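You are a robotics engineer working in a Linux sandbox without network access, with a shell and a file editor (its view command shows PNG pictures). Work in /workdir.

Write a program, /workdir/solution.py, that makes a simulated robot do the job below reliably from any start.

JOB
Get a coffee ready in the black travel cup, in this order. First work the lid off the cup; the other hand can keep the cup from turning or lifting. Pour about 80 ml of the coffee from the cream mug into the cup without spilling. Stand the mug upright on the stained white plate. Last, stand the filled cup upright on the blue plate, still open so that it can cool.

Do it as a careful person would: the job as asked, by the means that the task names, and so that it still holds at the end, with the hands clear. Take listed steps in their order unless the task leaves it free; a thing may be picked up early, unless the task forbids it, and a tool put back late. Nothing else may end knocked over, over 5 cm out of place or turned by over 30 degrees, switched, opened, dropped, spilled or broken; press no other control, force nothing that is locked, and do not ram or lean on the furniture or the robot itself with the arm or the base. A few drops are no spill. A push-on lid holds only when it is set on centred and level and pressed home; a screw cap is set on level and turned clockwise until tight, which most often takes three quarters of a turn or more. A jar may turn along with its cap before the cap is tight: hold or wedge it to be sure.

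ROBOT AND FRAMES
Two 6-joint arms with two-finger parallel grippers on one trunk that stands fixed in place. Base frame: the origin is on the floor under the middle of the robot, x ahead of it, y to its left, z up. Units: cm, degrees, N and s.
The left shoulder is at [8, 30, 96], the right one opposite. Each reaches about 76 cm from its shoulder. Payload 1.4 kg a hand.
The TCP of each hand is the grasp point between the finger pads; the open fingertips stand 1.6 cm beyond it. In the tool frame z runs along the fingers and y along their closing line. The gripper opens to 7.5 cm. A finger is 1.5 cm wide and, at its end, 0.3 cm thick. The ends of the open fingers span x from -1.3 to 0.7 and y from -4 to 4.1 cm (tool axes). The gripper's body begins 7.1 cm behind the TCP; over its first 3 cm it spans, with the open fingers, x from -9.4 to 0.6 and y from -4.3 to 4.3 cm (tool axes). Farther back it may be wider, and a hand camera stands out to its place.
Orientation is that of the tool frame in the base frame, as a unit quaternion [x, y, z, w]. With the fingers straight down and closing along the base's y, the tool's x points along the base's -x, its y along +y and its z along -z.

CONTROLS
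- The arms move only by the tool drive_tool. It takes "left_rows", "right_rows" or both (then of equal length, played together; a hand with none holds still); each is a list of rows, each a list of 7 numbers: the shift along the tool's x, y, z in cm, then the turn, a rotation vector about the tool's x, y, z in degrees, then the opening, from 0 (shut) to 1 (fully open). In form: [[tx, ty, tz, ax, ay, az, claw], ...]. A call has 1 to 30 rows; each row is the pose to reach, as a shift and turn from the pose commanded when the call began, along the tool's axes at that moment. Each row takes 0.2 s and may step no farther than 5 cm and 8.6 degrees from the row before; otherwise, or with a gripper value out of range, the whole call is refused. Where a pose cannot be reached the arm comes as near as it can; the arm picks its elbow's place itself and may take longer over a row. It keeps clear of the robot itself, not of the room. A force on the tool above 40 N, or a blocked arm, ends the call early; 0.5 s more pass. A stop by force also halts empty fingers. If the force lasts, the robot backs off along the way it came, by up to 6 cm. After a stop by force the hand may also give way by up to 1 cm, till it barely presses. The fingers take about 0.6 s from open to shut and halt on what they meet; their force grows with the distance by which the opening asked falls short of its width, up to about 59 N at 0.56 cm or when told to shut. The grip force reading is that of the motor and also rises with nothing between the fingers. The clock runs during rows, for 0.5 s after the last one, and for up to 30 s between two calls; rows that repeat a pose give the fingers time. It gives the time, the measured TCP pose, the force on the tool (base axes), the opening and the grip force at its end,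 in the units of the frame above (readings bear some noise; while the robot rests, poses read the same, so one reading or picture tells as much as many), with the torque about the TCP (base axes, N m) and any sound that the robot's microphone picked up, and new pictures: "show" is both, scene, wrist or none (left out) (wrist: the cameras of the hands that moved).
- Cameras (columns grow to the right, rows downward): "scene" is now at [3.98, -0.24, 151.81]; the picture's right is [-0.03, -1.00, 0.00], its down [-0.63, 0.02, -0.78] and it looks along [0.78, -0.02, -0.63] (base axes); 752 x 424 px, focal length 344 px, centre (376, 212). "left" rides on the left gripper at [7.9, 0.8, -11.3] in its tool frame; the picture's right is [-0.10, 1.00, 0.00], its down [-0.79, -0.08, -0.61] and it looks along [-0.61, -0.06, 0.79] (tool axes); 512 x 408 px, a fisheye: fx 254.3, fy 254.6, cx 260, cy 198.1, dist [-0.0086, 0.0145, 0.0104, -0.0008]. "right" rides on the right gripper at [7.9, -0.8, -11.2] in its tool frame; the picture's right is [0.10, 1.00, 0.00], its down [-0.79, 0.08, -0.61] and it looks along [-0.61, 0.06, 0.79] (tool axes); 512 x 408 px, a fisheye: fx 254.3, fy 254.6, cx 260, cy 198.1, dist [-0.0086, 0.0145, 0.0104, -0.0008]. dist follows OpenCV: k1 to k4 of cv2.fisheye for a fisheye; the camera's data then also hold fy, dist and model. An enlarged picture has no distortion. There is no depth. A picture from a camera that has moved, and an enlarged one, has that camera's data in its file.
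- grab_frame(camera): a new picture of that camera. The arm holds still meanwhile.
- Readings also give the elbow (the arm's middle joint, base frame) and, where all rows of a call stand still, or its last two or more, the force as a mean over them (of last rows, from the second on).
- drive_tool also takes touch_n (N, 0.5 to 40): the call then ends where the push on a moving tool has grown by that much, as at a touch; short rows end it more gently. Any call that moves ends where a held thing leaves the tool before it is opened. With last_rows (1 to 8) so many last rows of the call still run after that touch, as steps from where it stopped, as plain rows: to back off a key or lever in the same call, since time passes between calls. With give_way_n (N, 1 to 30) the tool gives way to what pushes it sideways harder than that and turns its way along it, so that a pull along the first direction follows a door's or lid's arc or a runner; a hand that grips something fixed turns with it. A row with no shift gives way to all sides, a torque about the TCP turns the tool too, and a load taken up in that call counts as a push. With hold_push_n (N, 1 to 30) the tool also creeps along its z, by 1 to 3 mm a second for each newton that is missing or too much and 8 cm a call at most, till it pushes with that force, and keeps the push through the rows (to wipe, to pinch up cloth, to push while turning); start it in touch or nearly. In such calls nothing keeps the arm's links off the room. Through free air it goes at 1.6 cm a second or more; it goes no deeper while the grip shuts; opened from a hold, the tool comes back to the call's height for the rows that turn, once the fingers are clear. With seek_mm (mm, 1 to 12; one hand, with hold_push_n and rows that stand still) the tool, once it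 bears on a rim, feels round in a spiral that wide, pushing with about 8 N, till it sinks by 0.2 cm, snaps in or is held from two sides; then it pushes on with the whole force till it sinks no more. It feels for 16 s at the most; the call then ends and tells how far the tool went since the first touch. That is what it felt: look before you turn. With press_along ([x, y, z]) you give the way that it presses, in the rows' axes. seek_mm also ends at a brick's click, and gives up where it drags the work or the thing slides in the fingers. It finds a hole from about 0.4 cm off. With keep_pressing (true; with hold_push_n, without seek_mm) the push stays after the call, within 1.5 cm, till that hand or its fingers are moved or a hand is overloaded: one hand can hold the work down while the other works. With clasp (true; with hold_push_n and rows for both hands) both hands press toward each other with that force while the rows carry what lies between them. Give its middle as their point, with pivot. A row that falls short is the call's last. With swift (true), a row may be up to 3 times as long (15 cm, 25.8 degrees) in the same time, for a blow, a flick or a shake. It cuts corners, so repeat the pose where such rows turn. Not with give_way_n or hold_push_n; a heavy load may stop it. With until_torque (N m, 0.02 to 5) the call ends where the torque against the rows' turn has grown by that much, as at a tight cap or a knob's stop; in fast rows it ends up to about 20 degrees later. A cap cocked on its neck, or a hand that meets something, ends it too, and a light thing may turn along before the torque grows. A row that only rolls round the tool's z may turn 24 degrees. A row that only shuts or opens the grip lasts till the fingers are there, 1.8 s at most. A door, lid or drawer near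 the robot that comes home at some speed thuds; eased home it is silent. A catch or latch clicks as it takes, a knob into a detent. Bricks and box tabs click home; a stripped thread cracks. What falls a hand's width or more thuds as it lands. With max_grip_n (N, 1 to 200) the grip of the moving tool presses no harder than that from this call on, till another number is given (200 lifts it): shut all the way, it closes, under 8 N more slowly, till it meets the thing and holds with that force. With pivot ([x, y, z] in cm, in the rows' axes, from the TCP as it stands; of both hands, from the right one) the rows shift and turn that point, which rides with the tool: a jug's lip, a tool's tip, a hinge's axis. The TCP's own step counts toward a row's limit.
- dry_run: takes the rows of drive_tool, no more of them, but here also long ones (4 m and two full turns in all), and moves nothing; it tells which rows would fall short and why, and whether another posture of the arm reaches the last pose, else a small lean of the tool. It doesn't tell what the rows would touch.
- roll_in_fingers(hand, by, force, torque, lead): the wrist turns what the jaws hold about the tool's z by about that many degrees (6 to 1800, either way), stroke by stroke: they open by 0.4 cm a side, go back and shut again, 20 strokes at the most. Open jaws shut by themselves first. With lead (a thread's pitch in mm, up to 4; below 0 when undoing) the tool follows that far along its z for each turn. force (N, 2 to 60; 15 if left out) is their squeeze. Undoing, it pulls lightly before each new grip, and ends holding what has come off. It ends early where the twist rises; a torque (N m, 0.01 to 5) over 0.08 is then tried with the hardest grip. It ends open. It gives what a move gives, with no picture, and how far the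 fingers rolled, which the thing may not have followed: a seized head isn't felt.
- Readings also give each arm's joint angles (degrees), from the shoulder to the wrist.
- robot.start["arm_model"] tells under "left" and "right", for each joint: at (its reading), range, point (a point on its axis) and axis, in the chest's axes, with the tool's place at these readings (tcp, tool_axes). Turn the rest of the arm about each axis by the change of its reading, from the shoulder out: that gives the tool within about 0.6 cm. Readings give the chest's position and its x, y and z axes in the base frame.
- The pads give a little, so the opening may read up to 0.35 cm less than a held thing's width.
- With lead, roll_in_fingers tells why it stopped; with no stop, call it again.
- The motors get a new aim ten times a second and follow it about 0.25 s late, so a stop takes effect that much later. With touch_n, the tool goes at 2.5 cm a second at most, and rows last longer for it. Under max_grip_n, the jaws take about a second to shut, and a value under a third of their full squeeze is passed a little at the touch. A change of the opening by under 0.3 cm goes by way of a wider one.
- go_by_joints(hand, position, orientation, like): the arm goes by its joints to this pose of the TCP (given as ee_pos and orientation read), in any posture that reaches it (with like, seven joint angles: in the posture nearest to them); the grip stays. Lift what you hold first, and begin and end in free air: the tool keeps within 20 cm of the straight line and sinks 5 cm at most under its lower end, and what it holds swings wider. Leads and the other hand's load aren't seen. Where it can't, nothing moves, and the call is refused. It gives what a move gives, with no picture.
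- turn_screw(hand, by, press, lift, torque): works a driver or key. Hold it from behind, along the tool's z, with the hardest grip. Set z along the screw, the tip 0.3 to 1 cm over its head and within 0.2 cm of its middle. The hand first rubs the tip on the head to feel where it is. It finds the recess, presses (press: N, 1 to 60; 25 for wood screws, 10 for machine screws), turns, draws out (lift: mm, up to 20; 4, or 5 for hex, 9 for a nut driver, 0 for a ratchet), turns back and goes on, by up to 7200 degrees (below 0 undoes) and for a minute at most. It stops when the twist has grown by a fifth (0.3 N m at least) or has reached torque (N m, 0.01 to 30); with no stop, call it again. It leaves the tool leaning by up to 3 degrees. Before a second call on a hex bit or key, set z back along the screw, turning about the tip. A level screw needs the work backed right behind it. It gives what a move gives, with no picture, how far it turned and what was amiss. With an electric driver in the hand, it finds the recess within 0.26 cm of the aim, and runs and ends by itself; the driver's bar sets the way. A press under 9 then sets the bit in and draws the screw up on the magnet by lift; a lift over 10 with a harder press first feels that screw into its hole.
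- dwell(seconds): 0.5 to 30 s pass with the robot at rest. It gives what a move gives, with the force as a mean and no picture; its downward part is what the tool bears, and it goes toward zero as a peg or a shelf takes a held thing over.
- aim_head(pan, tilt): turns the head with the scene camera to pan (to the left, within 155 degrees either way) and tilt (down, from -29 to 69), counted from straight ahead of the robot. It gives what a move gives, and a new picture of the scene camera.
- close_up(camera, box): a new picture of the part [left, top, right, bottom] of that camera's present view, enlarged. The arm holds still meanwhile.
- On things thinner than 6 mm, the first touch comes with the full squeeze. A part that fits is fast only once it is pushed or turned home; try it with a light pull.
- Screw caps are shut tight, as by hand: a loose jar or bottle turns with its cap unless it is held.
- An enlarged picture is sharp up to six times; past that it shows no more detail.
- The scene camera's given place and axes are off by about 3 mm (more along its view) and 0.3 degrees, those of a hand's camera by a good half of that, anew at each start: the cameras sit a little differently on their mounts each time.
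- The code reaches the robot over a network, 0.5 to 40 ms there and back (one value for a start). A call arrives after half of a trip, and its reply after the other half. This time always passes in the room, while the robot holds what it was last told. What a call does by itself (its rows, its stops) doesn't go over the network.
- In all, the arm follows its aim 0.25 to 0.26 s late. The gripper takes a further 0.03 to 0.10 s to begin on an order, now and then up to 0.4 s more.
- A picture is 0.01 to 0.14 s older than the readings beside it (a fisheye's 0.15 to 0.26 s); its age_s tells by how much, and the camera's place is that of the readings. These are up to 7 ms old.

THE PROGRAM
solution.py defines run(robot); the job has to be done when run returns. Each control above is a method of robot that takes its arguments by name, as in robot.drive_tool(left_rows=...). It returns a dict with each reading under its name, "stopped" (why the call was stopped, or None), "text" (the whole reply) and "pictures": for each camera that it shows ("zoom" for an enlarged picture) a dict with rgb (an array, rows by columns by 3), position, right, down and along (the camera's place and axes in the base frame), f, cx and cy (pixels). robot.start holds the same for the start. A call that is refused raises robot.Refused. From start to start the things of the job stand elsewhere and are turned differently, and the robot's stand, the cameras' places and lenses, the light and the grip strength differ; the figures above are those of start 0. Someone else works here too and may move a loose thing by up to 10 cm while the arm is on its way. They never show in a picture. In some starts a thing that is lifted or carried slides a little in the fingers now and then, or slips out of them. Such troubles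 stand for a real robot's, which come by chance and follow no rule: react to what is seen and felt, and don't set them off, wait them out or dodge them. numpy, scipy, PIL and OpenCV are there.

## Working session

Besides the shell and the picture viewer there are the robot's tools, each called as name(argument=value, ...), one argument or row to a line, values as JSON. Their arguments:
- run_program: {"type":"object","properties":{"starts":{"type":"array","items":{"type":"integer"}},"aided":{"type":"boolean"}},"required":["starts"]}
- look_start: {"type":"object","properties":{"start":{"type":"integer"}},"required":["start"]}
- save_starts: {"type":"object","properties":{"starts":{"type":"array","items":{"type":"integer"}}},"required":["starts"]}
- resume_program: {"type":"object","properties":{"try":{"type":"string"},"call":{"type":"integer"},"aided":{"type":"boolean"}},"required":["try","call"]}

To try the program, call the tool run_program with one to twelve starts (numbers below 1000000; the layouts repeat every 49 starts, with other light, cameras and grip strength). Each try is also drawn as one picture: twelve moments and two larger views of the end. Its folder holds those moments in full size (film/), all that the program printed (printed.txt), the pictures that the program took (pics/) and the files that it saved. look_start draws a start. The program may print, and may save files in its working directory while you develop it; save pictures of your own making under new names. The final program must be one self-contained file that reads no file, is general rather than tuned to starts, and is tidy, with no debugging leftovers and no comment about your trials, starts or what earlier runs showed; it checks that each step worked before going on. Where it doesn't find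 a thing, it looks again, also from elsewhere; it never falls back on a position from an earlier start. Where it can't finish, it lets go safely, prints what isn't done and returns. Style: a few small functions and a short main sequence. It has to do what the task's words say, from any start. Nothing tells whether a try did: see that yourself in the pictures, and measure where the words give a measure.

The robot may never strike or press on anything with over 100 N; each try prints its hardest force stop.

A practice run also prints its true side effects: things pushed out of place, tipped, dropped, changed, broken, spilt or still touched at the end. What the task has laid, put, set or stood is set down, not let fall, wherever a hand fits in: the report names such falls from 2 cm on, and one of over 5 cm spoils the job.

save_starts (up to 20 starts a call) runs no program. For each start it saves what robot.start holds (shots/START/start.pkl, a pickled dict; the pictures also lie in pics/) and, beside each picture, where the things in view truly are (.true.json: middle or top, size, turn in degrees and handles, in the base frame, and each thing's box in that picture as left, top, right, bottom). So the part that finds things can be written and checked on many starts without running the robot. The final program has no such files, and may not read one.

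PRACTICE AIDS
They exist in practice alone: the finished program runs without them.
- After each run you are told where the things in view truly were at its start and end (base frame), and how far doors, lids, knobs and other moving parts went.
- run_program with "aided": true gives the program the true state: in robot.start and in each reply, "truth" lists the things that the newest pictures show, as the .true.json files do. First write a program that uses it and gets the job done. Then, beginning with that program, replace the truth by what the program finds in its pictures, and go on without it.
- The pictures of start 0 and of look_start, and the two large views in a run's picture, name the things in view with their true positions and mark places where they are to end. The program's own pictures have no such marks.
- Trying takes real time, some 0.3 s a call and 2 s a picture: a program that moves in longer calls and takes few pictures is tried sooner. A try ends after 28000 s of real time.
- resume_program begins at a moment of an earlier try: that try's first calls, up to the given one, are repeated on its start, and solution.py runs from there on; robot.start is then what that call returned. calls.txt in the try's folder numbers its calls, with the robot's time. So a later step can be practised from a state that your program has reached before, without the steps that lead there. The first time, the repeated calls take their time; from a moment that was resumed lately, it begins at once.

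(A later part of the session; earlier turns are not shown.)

run_program(
  starts=[80,69,70,71,72,73,74,75,76,77,78,82],
)

```text
start 80: the program ran to its end; ended at 396 s after 244 calls; force stops 0; side effects: none; picture: runs/041_start80/film.png
truly, at the start (base frame, cm): travel cup middle [49.5, -10.6, 96.4], turned 175.0 degrees; mug middle [61.6, -11.0, 96.1], turned 156.0 degrees; side plate middle [48.4, 11.4, 92.4], turned -59.0 degrees; side plate middle [51.6, -38.3, 92.4], turned -5.0 degrees; travel cup lid middle [49.5, -10.6, 101.0], turned 175.0 degrees; utensil drawer middle [57.6, 11.5, 75.9], slid to 0.0 (shut 0.0, open 38.0); coffee pod middle [66.5, 20.5, 93.6], turned -90.0 degrees; coffee drawer middle [57.6, -53.5, 75.9], slid to 0.0 (shut 0.0, open 38.0); pod jar middle [69.0, 39.0, 97.5], turned -28.0 degrees; pod jar lid middle [69.0, 39.0, 102.8], turned -28.0 degrees; food can middle [73.0, 29.0, 96.8], turned -90.0 degrees; can lid middle [73.0, 29.0, 102.4], turned -90.0 degrees; coffee pod middle [74.0, 20.5, 93.6], turned -50.0 degrees
truly, at the end (base frame, cm): travel cup middle [52.7, -36.3, 97.0], turned -176.0 degrees; mug middle [47.0, 12.1, 96.8], turned 149.0 degrees; side plate middle [48.4, 11.4, 92.4], turned -59.0 degrees; side plate middle [51.6, -38.3, 92.4], turned -5.0 degrees; travel cup lid middle [42.4, -21.0, 92.1], turned -130.0 degrees
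truly, parts that move: utensil drawer slides from 0 (shut) to 380 (open) mm: 0 at the start, 0 to 0 on the way, 0 at the end; coffee drawer slides from 0 (shut) to 380 (open) mm: 0 at the start, 0 to 0 on the way, 0 at the end
About 81 ml poured.

start 69: the program ran to its end; ended at 469 s after 279 calls; force stops 0; side effects: none; picture: runs/041_start69/film.png
truly, at the start (base frame, cm): travel cup middle [51.7, -10.2, 96.4], turned -178.0 degrees; mug middle [42.0, 4.7, 96.1], turned -77.0 degrees; side plate middle [47.7, 29.0, 92.4], turned -99.0 degrees; side plate middle [52.0, -30.7, 92.4], turned -93.0 degrees; travel cup lid middle [51.7, -10.2, 101.0], turned -178.0 degrees; coffee drawer middle [57.6, -43.5, 75.9], slid to 0.0 (shut 0.0, open 38.0); pod jar lid middle [69.0, 49.0, 102.8], turned -28.0 degrees; pod jar middle [69.0, 49.0, 97.5], turned -28.0 degrees
truly, at the end (base frame, cm): travel cup middle [52.6, -30.0, 97.0], turned -171.0 degrees; mug middle [46.3, 27.5, 96.8], turned -173.0 degrees; side plate middle [47.7, 29.0, 92.4], turned -99.0 degrees; side plate middle [52.0, -30.7, 92.4], turned -93.0 degrees; travel cup lid middle [58.3, 44.2, 92.1], turned -113.0 degrees; pod jar lid middle [69.0, 49.0, 102.8], turned -28.0 degrees
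truly, parts that move: coffee drawer slides from 0 (shut) to 380 (open) mm: 0 at the start, 0 to 0 on the way, 0 at the end; utensil drawer slides from 0 (shut) to 380 (open) mm: 0 at the start, 0 to 0 on the way, 0 at the end
Setback: stopped in row 9 (left hand): the held thing left the tool; the commanded pose is now the measured one.
About 80 ml poured.

start 70: the program ran to its end; ended at 538 s after 333 calls; force stops 0; side effects: none; picture: runs/041_start70/film.png
truly, at the start (base frame, cm): travel cup middle [49.7, -18.8, 96.4], turned 146.0 degrees; mug middle [52.1, -4.2, 96.1], turned -34.0 degrees; side plate middle [51.6, 16.0, 92.4], turned -84.0 degrees; side plate middle [50.6, -39.7, 92.4], turned -25.0 degrees; travel cup lid middle [49.7, -18.8, 101.0], turned 146.0 degrees; utensil drawer middle [57.6, 16.5, 75.9], slid to 0.0 (shut 0.0, open 38.0); coffee drawer middle [57.6, -48.5, 75.9], slid to 0.0 (shut 0.0, open 38.0); coffee pod middle [66.5, 25.5, 93.6], turned -90.0 degrees; pod jar middle [69.0, 44.0, 97.5], turned -28.0 degrees; food can middle [73.0, 34.0, 96.8], turned -90.0 degrees; pod jar lid middle [69.0, 44.0, 102.8], turned -28.0 degrees; coffee pod middle [74.0, 25.5, 93.6], turned -50.0 degrees; can lid middle [73.0, 34.0, 102.4], turned -90.0 degrees
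truly, at the end (base frame, cm): travel cup middle [51.4, -39.7, 97.0], turned 148.0 degrees; mug middle [50.9, 17.9, 96.8], turned 131.0 degrees; side plate middle [51.6, 16.0, 92.4], turned -84.0 degrees; side plate middle [50.6, -39.7, 92.4], turned -25.0 degrees
truly, parts that move: utensil drawer slides from 0 (shut) to 380 (open) mm: 0 at the start, 0 to 0 on the way, 0 at the end; coffee drawer slides from 0 (shut) to 380 (open) mm: 0 at the start, 0 to 0 on the way, 0 at the end
Setback: the mug hangs too loosely in the fingers.
Setback: the cup hangs too loosely in the fingers.
About 77 ml poured.

start 71: the program ran to its end; ended at 462 s after 292 calls; force stops 0; side effects: none; picture: runs/041_start71/film.png
truly, at the start (base frame, cm): travel cup middle [57.3, -16.2, 96.4], turned -174.0 degrees; mug middle [60.1, 14.3, 96.1], turned 28.0 degrees; side plate middle [55.1, 33.8, 92.4], turned 1.0 degrees; side plate middle [55.3, -32.2, 92.4], turned -90.0 degrees; travel cup lid middle [57.3, -16.2, 101.0], turned -174.0 degrees; utensil drawer middle [67.6, 21.5, 75.9], slid to 0.0 (shut 0.0, open 38.0); coffee drawer middle [67.6, -43.5, 75.9], slid to 0.0 (shut 0.0, open 38.0)
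truly, at the end (base frame, cm): travel cup middle [55.8, -31.5, 97.0], turned -170.0 degrees; mug middle [54.2, 34.9, 96.8], turned 126.0 degrees; side plate middle [55.1, 33.8, 92.4], turned 1.0 degrees; side plate middle [55.3, -32.2, 92.4], turned -90.0 degrees; travel cup lid middle [52.6, 50.7, 92.1], turned -145.0 degrees
truly, parts that move: utensil drawer slides from 0 (shut) to 380 (open) mm: 0 at the start, 0 to 0 on the way, 0 at the end; coffee drawer slides from 0 (shut) to 380 (open) mm: 0 at the start, 0 to 0 on the way, 0 at the end
Setback: the mug hangs too loosely in the fingers.
About 80 ml poured.

start 72: the program ran to its end; ended at 390 s after 235 calls; force stops 0; side effects: none; picture: runs/041_start72/film.png
truly, at the start (base frame, cm): travel cup middle [63.3, -18.1, 96.4], turned 143.0 degrees; mug middle [61.2, 1.5, 96.1], turned -174.0 degrees; side plate middle [52.1, 19.7, 92.4], turned -177.0 degrees; side plate middle [61.9, -38.9, 92.4], turned -15.0 degrees; utensil drawer middle [57.6, 16.5, 75.9], slid to 0.0 (shut 0.0, open 38.0); coffee drawer middle [57.6, -48.5, 75.9], slid to 0.0 (shut 0.0, open 38.0); coffee pod middle [66.5, 25.5, 93.6], turned -90.0 degrees; travel cup lid middle [63.3, -18.1, 101.0], turned 143.0 degrees; pod jar middle [69.0, 44.0, 97.5], turned -28.0 degrees; food can middle [73.0, 34.0, 96.8], turned -90.0 degrees; pod jar lid middle [69.0, 44.0, 102.8], turned -28.0 degrees; coffee pod middle [74.0, 25.5, 93.6], turned -50.0 degrees; can lid middle [73.0, 34.0, 102.4], turned -90.0 degrees
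truly, at the end (base frame, cm): travel cup middle [62.9, -38.5, 97.0], turned 149.0 degrees; mug middle [50.2, 18.8, 96.8], turned -158.0 degrees; side plate middle [52.1, 19.7, 92.4], turned -177.0 degrees; side plate middle [61.9, -38.9, 92.4], turned -15.0 degrees; pod jar lid middle [69.0, 44.0, 102.8], turned -28.0 degrees
truly, parts that move: utensil drawer slides from 0 (shut) to 380 (open) mm: 0 at the start, 0 to 0 on the way, 0 at the end; coffee drawer slides from 0 (shut) to 380 (open) mm: 0 at the start, 0 to 0 on the way, 0 at the end
About 80 ml poured.

start 73: the program ran to its end; ended at 320 s after 204 calls; force stops 0; side effects: none; picture: runs/041_start73/film.png
truly, at the start (base frame, cm): travel cup middle [64.5, -3.8, 96.4], turned -18.0 degrees; mug middle [46.1, 3.6, 96.1], turned 131.0 degrees; side plate middle [49.7, 31.0, 92.4], turned 77.0 degrees; side plate middle [63.2, -27.0, 92.4], turned 165.0 degrees; utensil drawer middle [57.6, 26.5, 75.9], slid to 0.0 (shut 0.0, open 38.0); coffee drawer middle [57.6, -38.5, 75.9], slid to 0.0 (shut 0.0, open 38.0); coffee pod middle [66.5, 35.5, 93.6], turned -90.0 degrees; coffee pod middle [74.0, 35.5, 93.6], turned -50.0 degrees; travel cup lid middle [64.5, -3.8, 101.0], turned -18.0 degrees
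truly, at the end (base frame, cm): travel cup middle [64.2, -27.0, 97.0], turned -27.0 degrees; mug middle [48.5, 31.2, 96.8], turned 130.0 degrees; side plate middle [49.7, 31.0, 92.4], turned 77.0 degrees; side plate middle [63.2, -27.0, 92.4], turned 165.0 degrees; travel cup lid middle [42.1, 15.1, 92.1], turned -31.0 degrees
truly, parts that move: utensil drawer slides from 0 (shut) to 380 (open) mm: 0 at the start, 0 to 0 on the way, 0 at the end; coffee drawer slides from 0 (shut) to 380 (open) mm: 0 at the start, 0 to 0 on the way, 0 at the end
About 78 ml poured.

start 74: the program ran to its end; ended at 381 s after 231 calls; force stops 0; side effects: none; picture: runs/041_start74/film.png
truly, at the start (base frame, cm): travel cup middle [50.5, -15.0, 96.4], turned -117.0 degrees; mug middle [46.7, -1.9, 96.1], turned -136.0 degrees; side plate middle [46.0, 22.0, 92.4], turned 83.0 degrees; side plate middle [49.2, -36.9, 92.4], turned 90.0 degrees; travel cup lid middle [50.5, -15.0, 101.0], turned -117.0 degrees; utensil drawer middle [57.6, 21.5, 75.9], slid to 0.0 (shut 0.0, open 38.0); coffee drawer middle [57.6, -43.5, 75.9], slid to 0.0 (shut 0.0, open 38.0); coffee pod middle [66.5, 30.5, 93.6], turned -90.0 degrees; pod jar middle [69.0, 49.0, 97.5], turned -28.0 degrees; pod jar lid middle [69.0, 49.0, 102.8], turned -28.0 degrees; food can middle [73.0, 39.0, 96.8], turned -90.0 degrees
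truly, at the end (base frame, cm): travel cup middle [50.1, -37.0, 97.0], turned -119.0 degrees; mug middle [44.8, 21.1, 96.8], turned -180.0 degrees; side plate middle [46.0, 22.0, 92.4], turned 83.0 degrees; side plate middle [49.2, -36.9, 92.4], turned 90.0 degrees; travel cup lid middle [57.1, 37.8, 92.1], turned -79.0 degrees; pod jar lid middle [69.0, 49.0, 102.8], turned -28.0 degrees
truly, parts that move: utensil drawer slides from 0 (shut) to 380 (open) mm: 0 at the start, 0 to 0 on the way, 0 at the end; coffee drawer slides from 0 (shut) to 380 (open) mm: 0 at the start, 0 to 0 on the way, 0 at the end
About 83 ml poured.

start 75: the program ran to its end; ended at 389 s after 235 calls; force stops 0; side effects: none; picture: runs/041_start75/film.png
truly, at the start (base frame, cm): travel cup middle [63.4, -12.6, 96.4], turned -79.0 degrees; mug middle [43.9, 2.9, 96.1], turned -124.0 degrees; side plate middle [45.5, 27.0, 92.4], turned -89.0 degrees; side plate middle [49.3, -33.7, 92.4], turned -177.0 degrees; coffee drawer middle [57.6, -43.5, 75.9], slid to 0.0 (shut 0.0, open 38.0); travel cup lid middle [63.4, -12.6, 101.0], turned -79.0 degrees
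truly, at the end (base frame, cm): travel cup middle [50.3, -35.4, 97.0], turned -75.0 degrees; mug middle [45.2, 27.2, 96.8], turned -179.0 degrees; side plate middle [45.5, 27.0, 92.4], turned -89.0 degrees; side plate middle [49.3, -33.7, 92.4], turned -177.0 degrees
truly, parts that move: coffee drawer slides from 0 (shut) to 380 (open) mm: 0 at the start, 0 to 0 on the way, 0 at the end; utensil drawer slides from 0 (shut) to 380 (open) mm: 0 at the start, 0 to 0 on the way, 0 at the end
About 78 ml poured.

start 76: the program ran to its end; ended at 456 s after 270 calls; force stops 0; side effects: none; picture: runs/041_start76/film.png
truly, at the start (base frame, cm): travel cup middle [62.2, 1.4, 96.4], turned 93.0 degrees; mug middle [58.4, 14.7, 96.1], turned -1.0 degrees; side plate middle [48.3, 36.2, 92.4], turned 147.0 degrees; side plate middle [56.3, -21.4, 92.4], turned -145.0 degrees; coffee drawer middle [57.6, -33.5, 75.9], slid to 0.0 (shut 0.0, open 38.0); utensil drawer middle [57.6, 31.5, 75.9], slid to 0.0 (shut 0.0, open 38.0); coffee pod middle [66.5, 40.5, 93.6], turned -90.0 degrees; travel cup lid middle [62.2, 1.4, 101.0], turned 93.0 degrees
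truly, at the end (base frame, cm): travel cup middle [56.7, -21.6, 97.0], turned 97.0 degrees; mug middle [46.5, 37.9, 96.8], turned 133.0 degrees; side plate middle [48.3, 36.2, 92.4], turned 147.0 degrees; side plate middle [56.3, -21.4, 92.4], turned -145.0 degrees; travel cup lid middle [41.6, -13.1, 92.1], turned 133.0 degrees
truly, parts that move: coffee drawer slides from 0 (shut) to 380 (open) mm: 0 at the start, 0 to 0 on the way, 0 at the end; utensil drawer slides from 0 (shut) to 380 (open) mm: 0 at the start, 0 to 0 on the way, 0 at the end
Setback: stopped in row 9 (left hand): the held thing left the tool; the commanded pose is now the measured one.
About 79 ml poured.

start 77: the program ran to its end; ended at 345 s after 205 calls; force stops 0; side effects: none; picture: runs/041_start77/film.png
truly, at the start (base frame, cm): travel cup middle [50.2, -2.5, 96.4], turned -141.0 degrees; mug middle [53.2, 11.0, 96.1], turned -4.0 degrees; side plate middle [57.1, 39.0, 92.4], turned -101.0 degrees; side plate middle [57.6, -27.7, 92.4], turned -30.0 degrees; travel cup lid middle [50.2, -2.5, 101.0], turned -141.0 degrees; utensil drawer middle [67.6, 31.5, 75.9], slid to 0.0 (shut 0.0, open 38.0); coffee drawer middle [67.6, -33.5, 75.9], slid to 0.0 (shut 0.0, open 38.0)
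truly, at the end (base frame, cm): travel cup middle [57.7, -28.3, 97.0], turned -139.0 degrees; mug middle [56.4, 39.6, 96.8], turned 142.0 degrees; side plate middle [57.1, 39.0, 92.4], turned -101.0 degrees; side plate middle [57.6, -27.7, 92.4], turned -30.0 degrees; travel cup lid middle [53.7, 55.3, 92.1], turned -77.0 degrees
truly, parts that move: utensil drawer slides from 0 (shut) to 380 (open) mm: 0 at the start, 0 to 0 on the way, 0 at the end; coffee drawer slides from 0 (shut) to 380 (open) mm: 0 at the start, 0 to 0 on the way, 0 at the end
About 77 ml poured.

start 78: the program ran to its end; ended at 422 s after 241 calls; force stops 0; side effects: none; picture: runs/041_start78/film.png
truly, at the start (base frame, cm): travel cup middle [50.6, -12.9, 96.4], turned -61.0 degrees; mug middle [54.1, 1.8, 96.1], turned -63.0 degrees; side plate middle [46.4, 35.6, 92.4], turned 9.0 degrees; side plate middle [56.2, -32.3, 92.4], turned 122.0 degrees; travel cup lid middle [50.6, -12.9, 101.0], turned -61.0 degrees; coffee drawer middle [57.6, -43.5, 75.9], slid to 0.0 (shut 0.0, open 38.0); pod jar lid middle [69.0, 49.0, 102.8], turned -28.0 degrees
truly, at the end (base frame, cm): travel cup middle [57.4, -31.8, 97.0], turned -60.0 degrees; mug middle [44.7, 33.8, 96.8], turned -173.0 degrees; side plate middle [46.4, 35.6, 92.4], turned 9.0 degrees; side plate middle [56.2, -32.3, 92.4], turned 122.0 degrees; travel cup lid middle [46.0, -15.9, 92.1], turned 19.0 degrees; pod jar lid middle [69.0, 49.0, 102.8], turned -28.0 degrees
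truly, parts that move: coffee drawer slides from 0 (shut) to 380 (open) mm: 0 at the start, 0 to 0 on the way, 0 at the end; utensil drawer slides from 0 (shut) to 380 (open) mm: 0 at the start, 0 to 0 on the way, 0 at the end
About 80 ml poured.

start 82: the program ran to its end; ended at 326 s after 196 calls; force stops 0; side effects: none; picture: runs/041_start82/film.png
truly, at the start (base frame, cm): travel cup middle [41.6, -4.4, 96.4], turned 113.0 degrees; mug middle [59.1, 7.1, 96.1], turned -121.0 degrees; side plate middle [50.0, 29.8, 92.4], turned -98.0 degrees; side plate middle [47.4, -39.1, 92.4], turned -45.0 degrees; travel cup lid middle [41.6, -4.4, 101.0], turned 113.0 degrees; utensil drawer middle [57.6, 26.5, 75.9], slid to 0.0 (shut 0.0, open 38.0); coffee drawer middle [57.6, -38.5, 75.9], slid to 0.0 (shut 0.0, open 38.0); coffee pod middle [66.5, 35.5, 93.6], turned -90.0 degrees; coffee pod middle [74.0, 35.5, 93.6], turned -50.0 degrees
truly, at the end (base frame, cm): travel cup middle [48.8, -39.1, 97.0], turned 113.0 degrees; mug middle [49.1, 30.1, 96.8], turned 170.0 degrees; side plate middle [50.0, 29.8, 92.4], turned -98.0 degrees; side plate middle [47.4, -39.1, 92.4], turned -45.0 degrees; travel cup lid middle [43.3, 45.3, 92.1], turned 174.0 degrees
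truly, parts that move: utensil drawer slides from 0 (shut) to 380 (open) mm: 0 at the start, 0 to 0 on the way, 0 at the end; coffee drawer slides from 0 (shut) to 380 (open) mm: 0 at the start, 0 to 0 on the way, 0 at the end
About 79 ml poured.
```

```bash
cd /workdir && wc -l src/*.py dev/hooks.py && cat dev/build.sh && cat dev/lg.sh && ls runs | tail -15
```

```text
   90 src/1_geometry.py
  323 src/2_vision.py
  190 src/3_arms.py
  282 src/4_plans.py
  133 src/6_rig.py
  309 src/7_steps.py
   90 dev/hooks.py
 1417 total
#!/bin/bash
cd /workdir
cat src/[1-9]*.py > solution.py
[ "$1" = final ] || cat dev/hooks.py >> solution.py
[ "$1" = nopeek ] && echo "PEEK = False" >> solution.py
python -m py_compile solution.py && wc -l solution.py
#!/bin/bash
# lg.sh RUN [pattern] 
grep -v "match .*plate\|SURVEY\|stops so far: .'\]" /workdir/runs/$1/log.txt | grep "${2:-.}" | sed -e 's/  */ /g' -e 's/\[ /[/g' -e 's/ \]/]/g'| cut -c1-${3:-170}
039_start37
039_start38
040_start1
041_start69
041_start70
041_start71
041_start72
041_start73
041_start74
041_start75
041_start76
041_start77
041_start78
041_start80
041_start82
```

```bash
cd /workdir && cat src/1_geometry.py src/2_vision.py
```

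```text
"""Open the travel cup, pour 80 ml of coffee into it, and stand mug and cup on their plates.

Lengths are in cm and angles in degrees. A pose is a 4 x 4 matrix in the base frame. A thing's
own frame lies in the middle of its foot with z up; the mug's x points along its handle.
"""
from collections import Counter, namedtuple
from itertools import product
from operator import itemgetter

import cv2
import numpy as np
from numpy.linalg import inv, norm
from scipy.optimize import least_squares
from scipy.spatial.transform import Rotation

PORTION = 80.0  # ml
ENOUGH = 73.0  # ml; with less the cup is topped up
WEIR = 100.0  # ml a second over the mug's lip when the coffee stands 1 cm above it
COUNTER = 91.4  # height of the worktop
PLATE_WELL = 0.7  # height of a plate's middle over the worktop
FREE_DEPTH = 28  # behind this much of the worktop the kitchen's other things begin
CUP_TAPER = 0.145  # growth of the cup's width with height
MUG_BORE, MUG_MOUTH, MUG_FLOOR, MUG_TOP = 3.41, 3.52, 0.68, 9.5
MUG_LIP = np.array([0, 3.7, MUG_TOP])


class Setback(Exception):
    """A step did not work out and has to be tried afresh."""


# ---------------------------------------------------------------- poses

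def unit(v):
    return v / (norm(v, axis=-1, keepdims=True) + 1e-12)


def shift(x=0.0, y=0.0, z=0.0):
    pose = np.eye(4)
    pose[:3, 3] = x, y, z
    return pose


def spin(x=0.0, y=0.0, z=0.0):
    pose = np.eye(4)
    pose[:3, :3] = cv2.Rodrigues(np.radians([x, y, z]))[0]
    return pose


def about(point, turn):
    return shift(*point) @ spin(*turn) @ shift(*-point)


def turn_of(pose):
    return Rotation.from_matrix(pose[:3, :3]).as_rotvec(degrees=True)


def tilt_of(pose):
    return np.degrees(np.arccos(np.clip(pose[2, 2], -1, 1)))


def yaw_of(pose):
    return np.degrees(np.arctan2(pose[1, 0], pose[0, 0]))


def wrap(angle):
    return (angle + 180) % 360 - 180


def apply(pose, points):
    return np.asarray(points) @ pose[:3, :3].T + pose[:3, 3]


def standing(x, y, yaw=0.0, height=0.0):
    return shift(x, y, COUNTER + height) @ spin(z=yaw)


def apart(a, b):
    return norm(a[:2, 3] - b[:2, 3])


def line(a, b, step, turn, least=1):
    """Poses that lead from a to b in steps of at most this length and angle."""
    move, twist = b[:3, 3] - a[:3, 3], turn_of(inv(a) @ b)
    count = max(least, int(np.ceil(max(norm(move) / step, norm(twist) / turn) - 1e-6)))
    return [shift(*move * t) @ a @ spin(*twist * t) for t in np.arange(1, count + 1) / count]


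HOVER, LID_SEAT, PAD = shift(z=2.3), shift(z=8.9), shift(-0.3, 0, 0.7)


# ---------------------------------------------------------------- outlines in pictures

# profile: (radius, height) round the axis. colour: lightness, yellowness and redness beside the worktop's.
# tint: the worth of a step in these at the outline. shade: that of a step in lightness of either sign.
Shape = namedtuple('Shape', 'profile colour tint shade')
BLACK = (-1.05, -0.05, 0.01), (-3.0, 4.0, 0), 0
SHUT_CUP = Shape([(0, 0), (2.37, 0), (2.53, 0.2), (3.16, 8.9), (3.54, 8.9), (3.56, 10.3), (0, 10.3)], *BLACK)
OPEN_CUP = Shape([(0, 0), (2.37, 0), (2.53, 0.2), (3.25, 10.0), (0, 10.0)], *BLACK)
LID = Shape([(0, 0), (3.54, 0), (3.56, 1.4), (0, 1.4)], *BLACK)
MUG = Shape([(0, 0), (3.25, 0), (3.72, 0.35), (3.84, 1.0), (3.97, 9.3), (3.86, MUG_TOP), (3.63, MUG_TOP),
             (MUG_MOUTH, 9.3), (MUG_BORE, MUG_FLOOR), (0, MUG_FLOOR)], (-0.12, 0.15, 0.04), (0, 22.0, 0), 8)
HANDLE = [(4.4, 0, 7.9), (5.4, 0, 8.1), (6.35, 0, 7.75), (7.0, 0, 6.9), (7.2, 0, 5.7), (6.8, 0, 4.2), (5.75, 0, 2.85),
          (4.4, 0, 2.0)]
HANDLE_HALF = np.array([0.47, 0.7, 0.47])
PLATE = [(0, 0), (6, 0), (9.9, 1.8), (9.9, 2.0), (0, 2.0)]
WHITE_PLATE = Shape(PLATE, (0, 0, 0.04), (5.0, -10.0, 0), 10)
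BLUE_PLATE = Shape(PLATE, (-0.65, -0.37, -0.18), (-1.0, -4.0, -3.0), 0)

# posts: (x, radius, height) of the cylinders that a standing thing fills. balls: (x, y, z, radius) of
# those that a carried thing fills. weight: in N.
Thing = namedtuple('Thing', 'shapes posts balls weight')
THINGS = {
    'blue plate': Thing([BLUE_PLATE], [(0, 10, 2)], np.zeros((0, 4)), 0),
    'white plate': Thing([WHITE_PLATE], [(0, 10, 2)], np.zeros((0, 4)), 0),
    'cup': Thing([SHUT_CUP, OPEN_CUP], [(0, 3.6, 10.3)], np.array([(0, 0, 2.7, 2.9), (0, 0, 7.5, 3.7)]), 1.2),
    'mug': Thing([MUG], [(0, 4, MUG_TOP), (6.2, 1.6, 8.5)],
                 np.array([(0, 0, 4, 4.3), (0, 0, 7, 4.3), (5.8, 0, 5.5, 2)]), 4.5),
    'lid': Thing([LID], [(0, 3.6, 1.4)], np.array([(0, 0, 3, 3.8)]), 0.2),
}


def middle(shape, pose):
    return apply(pose, [0, 0, np.max(shape.profile, 0)[1] / 2])


def project(pic, points):
    d = np.asarray(points, float) - pic['position']
    x, y, z = d @ pic['right'], d @ pic['down'], d @ pic['along']
    if pic.get('model') == 'fisheye':
        r = np.hypot(x, y) + 1e-9
        angle = np.arctan2(r, z)
        scale = angle * np.polyval([*pic['dist'][::-1], 1], angle ** 2) / r
    else:
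        scale = 1 / np.maximum(z, 0.1)
    return np.stack([pic['cx'] + pic['f'] * x * scale, pic['cy'] + pic.get('fy', pic['f']) * y * scale], -1)


def in_view(pic, uv):
    return ((uv > 3) & (uv < np.array(pic['rgb'].shape[1::-1]) - 3)).all(-1)


def colour_image(pic):
    """The picture's lightness, yellowness and redness, relative to the pale surfaces in view."""
    if 'colours' not in pic:
        r, g, b = cv2.split(np.log(cv2.GaussianBlur(np.float32(pic['rgb']), (0, 0), 0.8) + 30))
        image = np.dstack([(r + g) / 2, cv2.GaussianBlur(g - b, (0, 0), 1), cv2.GaussianBlur(r - g, (0, 0), 1)])
        some = image[::4, ::4].reshape(-1, 3)
        pic['colours'] = image - np.median(some[some[:, 0] >= np.median(some[:, 0])], 0)
    return pic['colours']


def colours(pic, uv):
    flat = np.float32(uv - 0.5).reshape(len(uv), -1, 2)
    found = cv2.remap(colour_image(pic), flat[..., 0], flat[..., 1], cv2.INTER_LINEAR, borderMode=cv2.BORDER_REPLICATE)
    return found.reshape(*uv.shape[:-1], 3)


def contrast(shape, step):
    return step @ shape.tint + shape.shade * np.abs(step[..., 0])


def contour(shape, eye, gap):
    """Points and normals where the sight from the eye grazes a round thing, in the thing's frame."""
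    profile = np.array(shape.profile, float)
    far, along = np.hypot(*eye[:2]), np.diff(profile, axis=0)
    normal = unit(along[:, ::-1] * [1, -1])
    rows = []
    for k, ((r, z), (nr, nz)) in enumerate(zip(profile, normal)):
        graze = (r - nz * (eye[2] - z) / nr) / far if nr > 1e-6 else 2
        count = int(norm(along[k]) / gap) if abs(graze) < 1 else 0
        rows += [(*(profile[k] + along[k] * (i + 0.5) / count), sign * np.arccos(graze), nr, nz)
                 for i in range(count) for sign in (-1, 1)]
        if k and normal[k - 1, 0] * nz > normal[k - 1, 1] * nr:
            angles = np.arange(-np.pi, np.pi, gap / r)
            facing = np.c_[far * np.cos(angles) - r, np.full(len(angles), eye[2] - z)] @ normal[k - 1:k + 1].T
            rows += [(r, z, a, *unit(np.abs(f[::-1]) @ normal[k - 1:k + 1]))
                     for a, f in zip(angles, facing) if f[0] * f[1] < 0]
    r, z, angle, nr, nz = np.array(rows).T
    c, s = np.cos(angle + np.arctan2(eye[1], eye[0])), np.sin(angle + np.arctan2(eye[1], eye[0]))
    points, normals = np.c_[r * c, r * s, z], np.c_[nr * c, nr * s, nz]
    sight = points[:, None] + unit(eye - points)[:, None] * np.arange(0 if shape.shade else -6, 8, 0.3)[:, None]
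    outside = profile[1:profile[:, 1].argmax() + 1]
    wall = np.interp(sight[..., 2], outside[:, 1], outside[:, 0], 0, 0) * (sight[..., 2] < outside[-1, 1] - 0.2)
    free = (np.hypot(sight[..., 0], sight[..., 1]) > wall - 0.05).all(1)
    return points[free], normals[free]


def hidden(pic, points, balls):
    """Which points have one of the balls (x, y, z, radius) between them and the camera."""
    sight, centres = points - pic['position'], balls[:, :3] - pic['position']
    depth = unit(sight) @ centres.T
    met = (centres ** 2).sum(1) - depth ** 2 < balls[:, 3] ** 2
    return (met & (depth > 3) & (depth < norm(sight, axis=-1)[..., None])).any(-1)


def outline(pic, shape, pose, balls=None, gap=0.3):
    """The visible outline: its points in the room, their pixels and the outward pixel normals."""
    points, normals = contour(shape, apply(inv(pose), pic['position']), gap)
    points, normals = apply(pose, points), normals @ pose[:3, :3].T
    uv = project(pic, points)
    tangent = project(pic, points + 0.01 * unit(np.cross(normals, points - pic['position']))) - uv
    keep = np.ones(len(uv), bool) if balls is None else in_view(pic, uv) & ~hidden(pic, points, balls)
    return points[keep], uv[keep], unit(tangent[keep, ::-1] * [-1, 1])


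def edge_offsets(pic, shape, uv, out, reach):
    """How far outward the thing's edge lies from each outline pixel, and how clear it is."""
    steps = np.arange(-reach - 1.5, reach + 1.6, 0.5)
    across = colours(pic, uv[:, None] + out[:, None] * steps[:, None])
    strength, steps = np.maximum(contrast(shape, across[:, :-6] - across[:, 6:]), 1e-6), steps[3:-3]
    peak = strength >= np.maximum(np.roll(strength, 1, 1), np.roll(strength, -1, 1))
    best = (np.tanh(strength) * peak * np.exp(-0.7 * (steps / reach) ** 2)).argmax(1)[:, None]
    clear = np.take_along_axis(strength, best, 1)
    weight = np.maximum(strength - 0.6 * clear, 0) * (np.abs(np.arange(len(steps)) - best) <= 3)
    return (weight * steps).sum(1) / weight.sum(1), np.tanh(clear[:, 0])


def slide(pic, shape, pose, balls, span):
    """Swing the pose round the camera, by up to span pixels, to where its outline meets most edges."""
    _, uv, out = outline(pic, shape, pose, balls, 0.45)
    if not len(uv):
        return pose
    moves = np.array(list(product(np.arange(-span, span + 1, 3.0), repeat=2)))
    at = uv + moves[:, None]
    score = np.tanh(contrast(shape, colours(pic, at - 2.5 * out) - colours(pic, at + 2.5 * out))).mean(1)
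    eye, axes, centre = pic['position'], np.array([pic['right'], pic['down']]), middle(shape, pose)
    rate = project(pic, centre + np.cross(np.radians(axes), centre - eye)) - project(pic, centre)
    return about(eye, np.linalg.solve(rate.T, moves[score.argmax()]) @ axes) @ pose


def refine(pic, shape, pose, balls, expected, spread):
    """Fit the outline to the edges. spread: how far x, y, z and the tilt may lie from the expected pose.

    Returns the pose and the share of the visible outline that lies on a clear edge.
    """
    prior = 1 / np.r_[spread[:3], np.radians([spread[3]] * 3)]
    for reach in (8, 6, 4, 3, 3):
        points, uv, out = outline(pic, shape, pose, balls)
        if len(uv) < 25:
            return pose, 0.0
        offset, clear = edge_offsets(pic, shape, uv, out, reach)
        rate = np.stack([((project(pic, points + 0.01 * e) - uv) * out).sum(1) * 100 for e in np.eye(3)], 1)
        jacobian = np.c_[rate, np.cross(points - pose[:3, 3], rate)]
        away = np.r_[pose[:3, 3] - expected[:3, 3], np.radians(turn_of(pose @ inv(expected)))]
        step = np.zeros(6)
        for scale in reach / np.array([1, 2, 3, 4, 4]):
            weight = 0.4 * clear / np.sqrt(1 + ((offset - jacobian @ step) / scale) ** 4)
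            step = np.linalg.lstsq(np.vstack([jacobian * weight[:, None], np.diag(prior)]),
                                   np.r_[offset * weight, -prior * away], rcond=None)[0]
        pose = shift(*step[:3]) @ about(pose[:3, 3], np.degrees(step[3:])) @ pose
    return pose, np.mean((np.abs(offset - jacobian @ step) < 1.5) & (clear > 0.3))


def fit(pic, shape, guess, balls, span, spread=(1, 1, 0.5, 0.3), farther=0.0):
    start = shift(*farther * (middle(shape, guess) - pic['position'])) @ guess
    return refine(pic, shape, slide(pic, shape, start, balls, span), balls, guess, spread)


def worktop_edge(pic):
    """The x of the worktop's front, which shows as the farthest step from dark cabinets to pale."""
    x, y = np.meshgrid(np.arange(20, 66, 0.25), np.arange(-40, 40), indexing='ij')
    light = np.median(colours(pic, project(pic, np.dstack([x, y, 0 * x + COUNTER - 3.8])))[..., 0], 1)
    dark = np.flatnonzero(light < -0.75)
    if not len(dark):
        raise Setback("the worktop's edge is not in sight")
    return x[dark[-1], 0]


def likeness(pic, shape, pose):
    """The share of what lies inside the outline that has the thing's colour."""
    uv = outline(pic, shape, pose)[1]
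    inner = np.vstack([uv.mean(0) + (uv - uv.mean(0)) * k for k in (0.6, 0.8)])
    return np.mean(norm((colours(pic, inner) - shape.colour) / [0.55, 0.08, 0.07], axis=1) < 1)


def scan(pic, shape, edge, balls):
    """The places on the worktop where a thing of this shape may stand, the likeliest first."""
    moves = np.array(list(product(np.arange(-4, 4, 0.4), np.arange(-4, 4, 0.4), [0])))
    found, places = [], []
    for x, y in product(edge + np.arange(5, FREE_DEPTH + 10, 8), range(-56, 57, 8)):
        points, _, out = outline(pic, shape, standing(x, y), None, 0.15 * np.max(shape.profile, 0)[0])
        uv, free = project(pic, points + moves[:, None]), ~hidden(pic, points + moves[:, None], balls)
        edges = np.tanh(contrast(shape, colours(pic, uv - 1.7 * out) - colours(pic, uv + 1.7 * out)) / 2)
        score = (edges * free).sum(1) / np.maximum(free.sum(1), 0.6 * len(points))
        pose = shift(*moves[score.argmax()]) @ standing(x, y)
        found.append((score.max() * likeness(pic, shape, pose), pose))
    for score, pose in sorted(found, key=lambda hit: -hit[0]):
        if score > 0.1 and all(apart(pose, other) > 5 for other in places):
            places.append(pose)
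    return places[:4]


def handle_edges(pic, mug, balls):
    """How clearly the picture shows the pale top and the two sides of the handle of a mug in this pose."""
    bow = np.linspace(0, len(HANDLE) - 1, 40)
    bow = np.stack([np.interp(bow, range(len(HANDLE)), c) for c in np.transpose(HANDLE)], 1)
    sight = unit(apply(inv(mug), pic['position']) - bow)
    across = unit(np.cross(np.gradient(bow, axis=0), sight))
    sides = []
    for out in (across, -across):
        points = bow + unit(out * HANDLE_HALF) * HANDLE_HALF
        ray = points[:, None] + sight[:, None] * np.arange(0, 14, 0.3)[:, None]
        free = ((norm(ray[..., :2], axis=-1) > 4.2) | (ray[..., 2] > MUG_TOP + 0.2)).all(1)
        free &= ~hidden(pic, apply(mug, points), balls)
        uv = project(pic, apply(mug, points[:, None] + out[:, None] * np.arange(-0.25, 0.26, 0.05)[:, None]))
        seen = colours(pic, uv)
        step = seen[:, :-4] - seen[:, 4:]
        clear = np.tanh(np.maximum(contrast(MUG, step), 10 * np.abs(step[..., 0])).max(1))
        sides.append((clear - 0.45) @ free / np.sqrt(free.sum() + 1) - free.mean())
    rim, top = colours(pic, project(pic, apply(mug, [(3.75, 0, MUG_TOP), (6.2, 0, 8.3)])))[:, 0]
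    return min(sides) - 5 * np.clip(rim - top - 0.12, 0, 0.4)


def with_handle(pic, mug, balls, misses):
    """The mug's pose, turned to where its handle shows. Poses in which the fingers have missed it count for less."""
    def score(pose):
        doubt = sum(apart(pose @ shift(7), miss @ shift(7)) < 2.5 for miss in misses)
        return handle_edges(pic, pose, balls) - 0.6 * doubt

    return max((mug @ spin(z=yaw) for yaw in np.arange(-180, 180, 1.5)), key=score)


def camera_shift(pic, hand, width):
    """How far along the tool's y a hand's camera sits off its given place, by the fingers' edges, or None."""
    back, offsets = np.linspace(0.5, 3, 12), []
    for sign in (1, -1):
        edge = np.c_[-0.6 - 0.9 * back, np.full(12, sign * width / 2), 1.6 - back]
        uv = project(pic, apply(hand, edge))
        inward = project(pic, apply(hand, edge - [0, sign, 0])) - uv
        offset, clear = edge_offsets(pic, LID, uv, unit(inward), 12)
        if np.median(clear) < 0.8:
            return None
        offsets.append(np.median((offset / norm(inward, axis=1))[clear > 0.7]))
    return (offsets[0] - offsets[1]) / 2 if abs(sum(offsets)) < 0.35 else None


def patch(dark, mouth):
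    """The connected part of the dark pixels that lies most within the mug's mouth."""
    dark = cv2.morphologyEx(np.uint8(dark), cv2.MORPH_OPEN, np.ones((5, 5)))
    count, labels = cv2.connectedComponents(dark)
    inside = np.bincount(labels.ravel(), np.where(mouth, 1.0, -0.5).ravel() * dark.ravel(), count)
    if inside.max() < 1000:
        raise Setback('the coffee in the mug is not in sight')
    return labels == inside.argmax()


def coffee_edge(pic, mug):
    """Sight lines to the outline of the coffee in a tilted mug. It is darker still than the shaded floor."""
    light = colour_image(pic)[..., 0]
    ring = [(4.4 * np.cos(a), 4.4 * np.sin(a), MUG_TOP) for a in np.linspace(0, 2 * np.pi, 30)]
    mouth = cv2.fillPoly(np.zeros(light.shape, np.uint8), [np.int32(project(pic, apply(mug, ring)))], 1)
    dark = patch(light < -1.15, mouth)
    coffee = patch(light < max(np.median(light[dark]) + 0.15, -1.4), mouth)
    coffee = cv2.dilate(np.uint8(coffee), np.ones((5, 5))) & dark
    cv2.fillConvexPoly(coffee, cv2.convexHull(cv2.findNonZero(coffee)), 1)
    edge = cv2.findContours(coffee, cv2.RETR_EXTERNAL, cv2.CHAIN_APPROX_NONE)[0][0]
    uv = (edge[::4, 0] + 0.5 - [pic['cx'], pic['cy']]) / pic['f']
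    return pic['along'] + uv @ [pic['right'], pic['down']]


def gauge(pic, expected):
    """The pose of the tilted mug and the millilitres in it.

    The coffee's outline is made by the near rim, by the wall and by the floor, which fixes both.
    """
    rays, eye = coffee_edge(pic, expected), pic['position']

    def pose(x):
        return shift(*x[:3]) @ expected @ shift(z=5) @ spin(*x[3:5]) @ shift(z=-5)

    def misfit(x, scale):
        mug = pose(x)
        mouth = eye + rays * ((apply(mug, [0, 0, MUG_TOP - 0.1]) - eye) @ mug[:3, 2] / (rays @ mug[:3, 2:3]))
        mouth, level = apply(inv(mug), [mouth, eye + rays * (mug[2, 3] + x[5] - eye[2]) / rays[:, 2:]])
        outside = np.max([np.hypot(*mouth.T[:2]) - MUG_MOUTH, np.hypot(*level.T[:2]) - MUG_BORE,
                          MUG_FLOOR - level[:, 2]], 0)
        return np.r_[0.4 * np.arcsinh(outside / scale), x[:3] / 1.5, x[3:5] / 5]

    rough = [least_squares(misfit, [0, 0, 0, tilt, 0, level], args=[0.3]).x for tilt in (-5, 5) for level in (1, 3)]
    best = min((least_squares(misfit, x, args=[0.04]) for x in rough), key=lambda found: found.cost)
    if np.median(np.abs(best.fun)) > 0.4:
        raise Setback('the coffee in the mug cannot be made out')
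    return pose(best.x), mug_volume(tilt_of(pose(best.x)), best.x[5])


# ---------------------------------------------------------------- coffee

def mug_volume(tilt, level):
    """Millilitres in the tilted mug when the coffee stands this high over the middle of its foot."""
    z = np.arange(MUG_FLOOR - 0.16, MUG_TOP, 0.1)
    wet = np.subtract.outer(level, z * np.cos(np.radians(tilt))) / (MUG_BORE * np.sin(np.radians(tilt)))
    wet = np.clip(wet, -1, 1)
    return 0.1 * MUG_BORE ** 2 * (np.arccos(-wet) + wet * np.sqrt(1 - wet ** 2)).sum(-1)


def lip_height(tilt):
    return MUG_TOP * np.cos(np.radians(tilt)) - MUG_MOUTH * np.sin(np.radians(tilt))


def remainder(volume, tilts):
    """What stays in the mug after these rows of tilts. The lip works as a round weir."""
    heads = np.linspace(0, 2.5, 11)
    for tilt in np.interp(np.arange(0, len(tilts) - 1, 0.25), range(len(tilts)), tilts):
        volume -= 0.05 * WEIR * np.interp(volume, mug_volume(tilt, lip_height(tilt) + heads), heads) ** 2
    return volume


def stroke(ready, volume, portion):
    """Rows of tilts that pour the portion. They are brisk, since a thin stream runs down the mug's side."""
    rises = [np.linspace(ready, peak, 1 + int(np.ceil((peak - ready) / 7.8))) for peak in np.arange(ready + 5, 92, 0.5)]
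    return min((np.r_[rise, rise[::-1]] for rise in rises), key=lambda t: abs(volume - remainder(volume, t) - portion))
```

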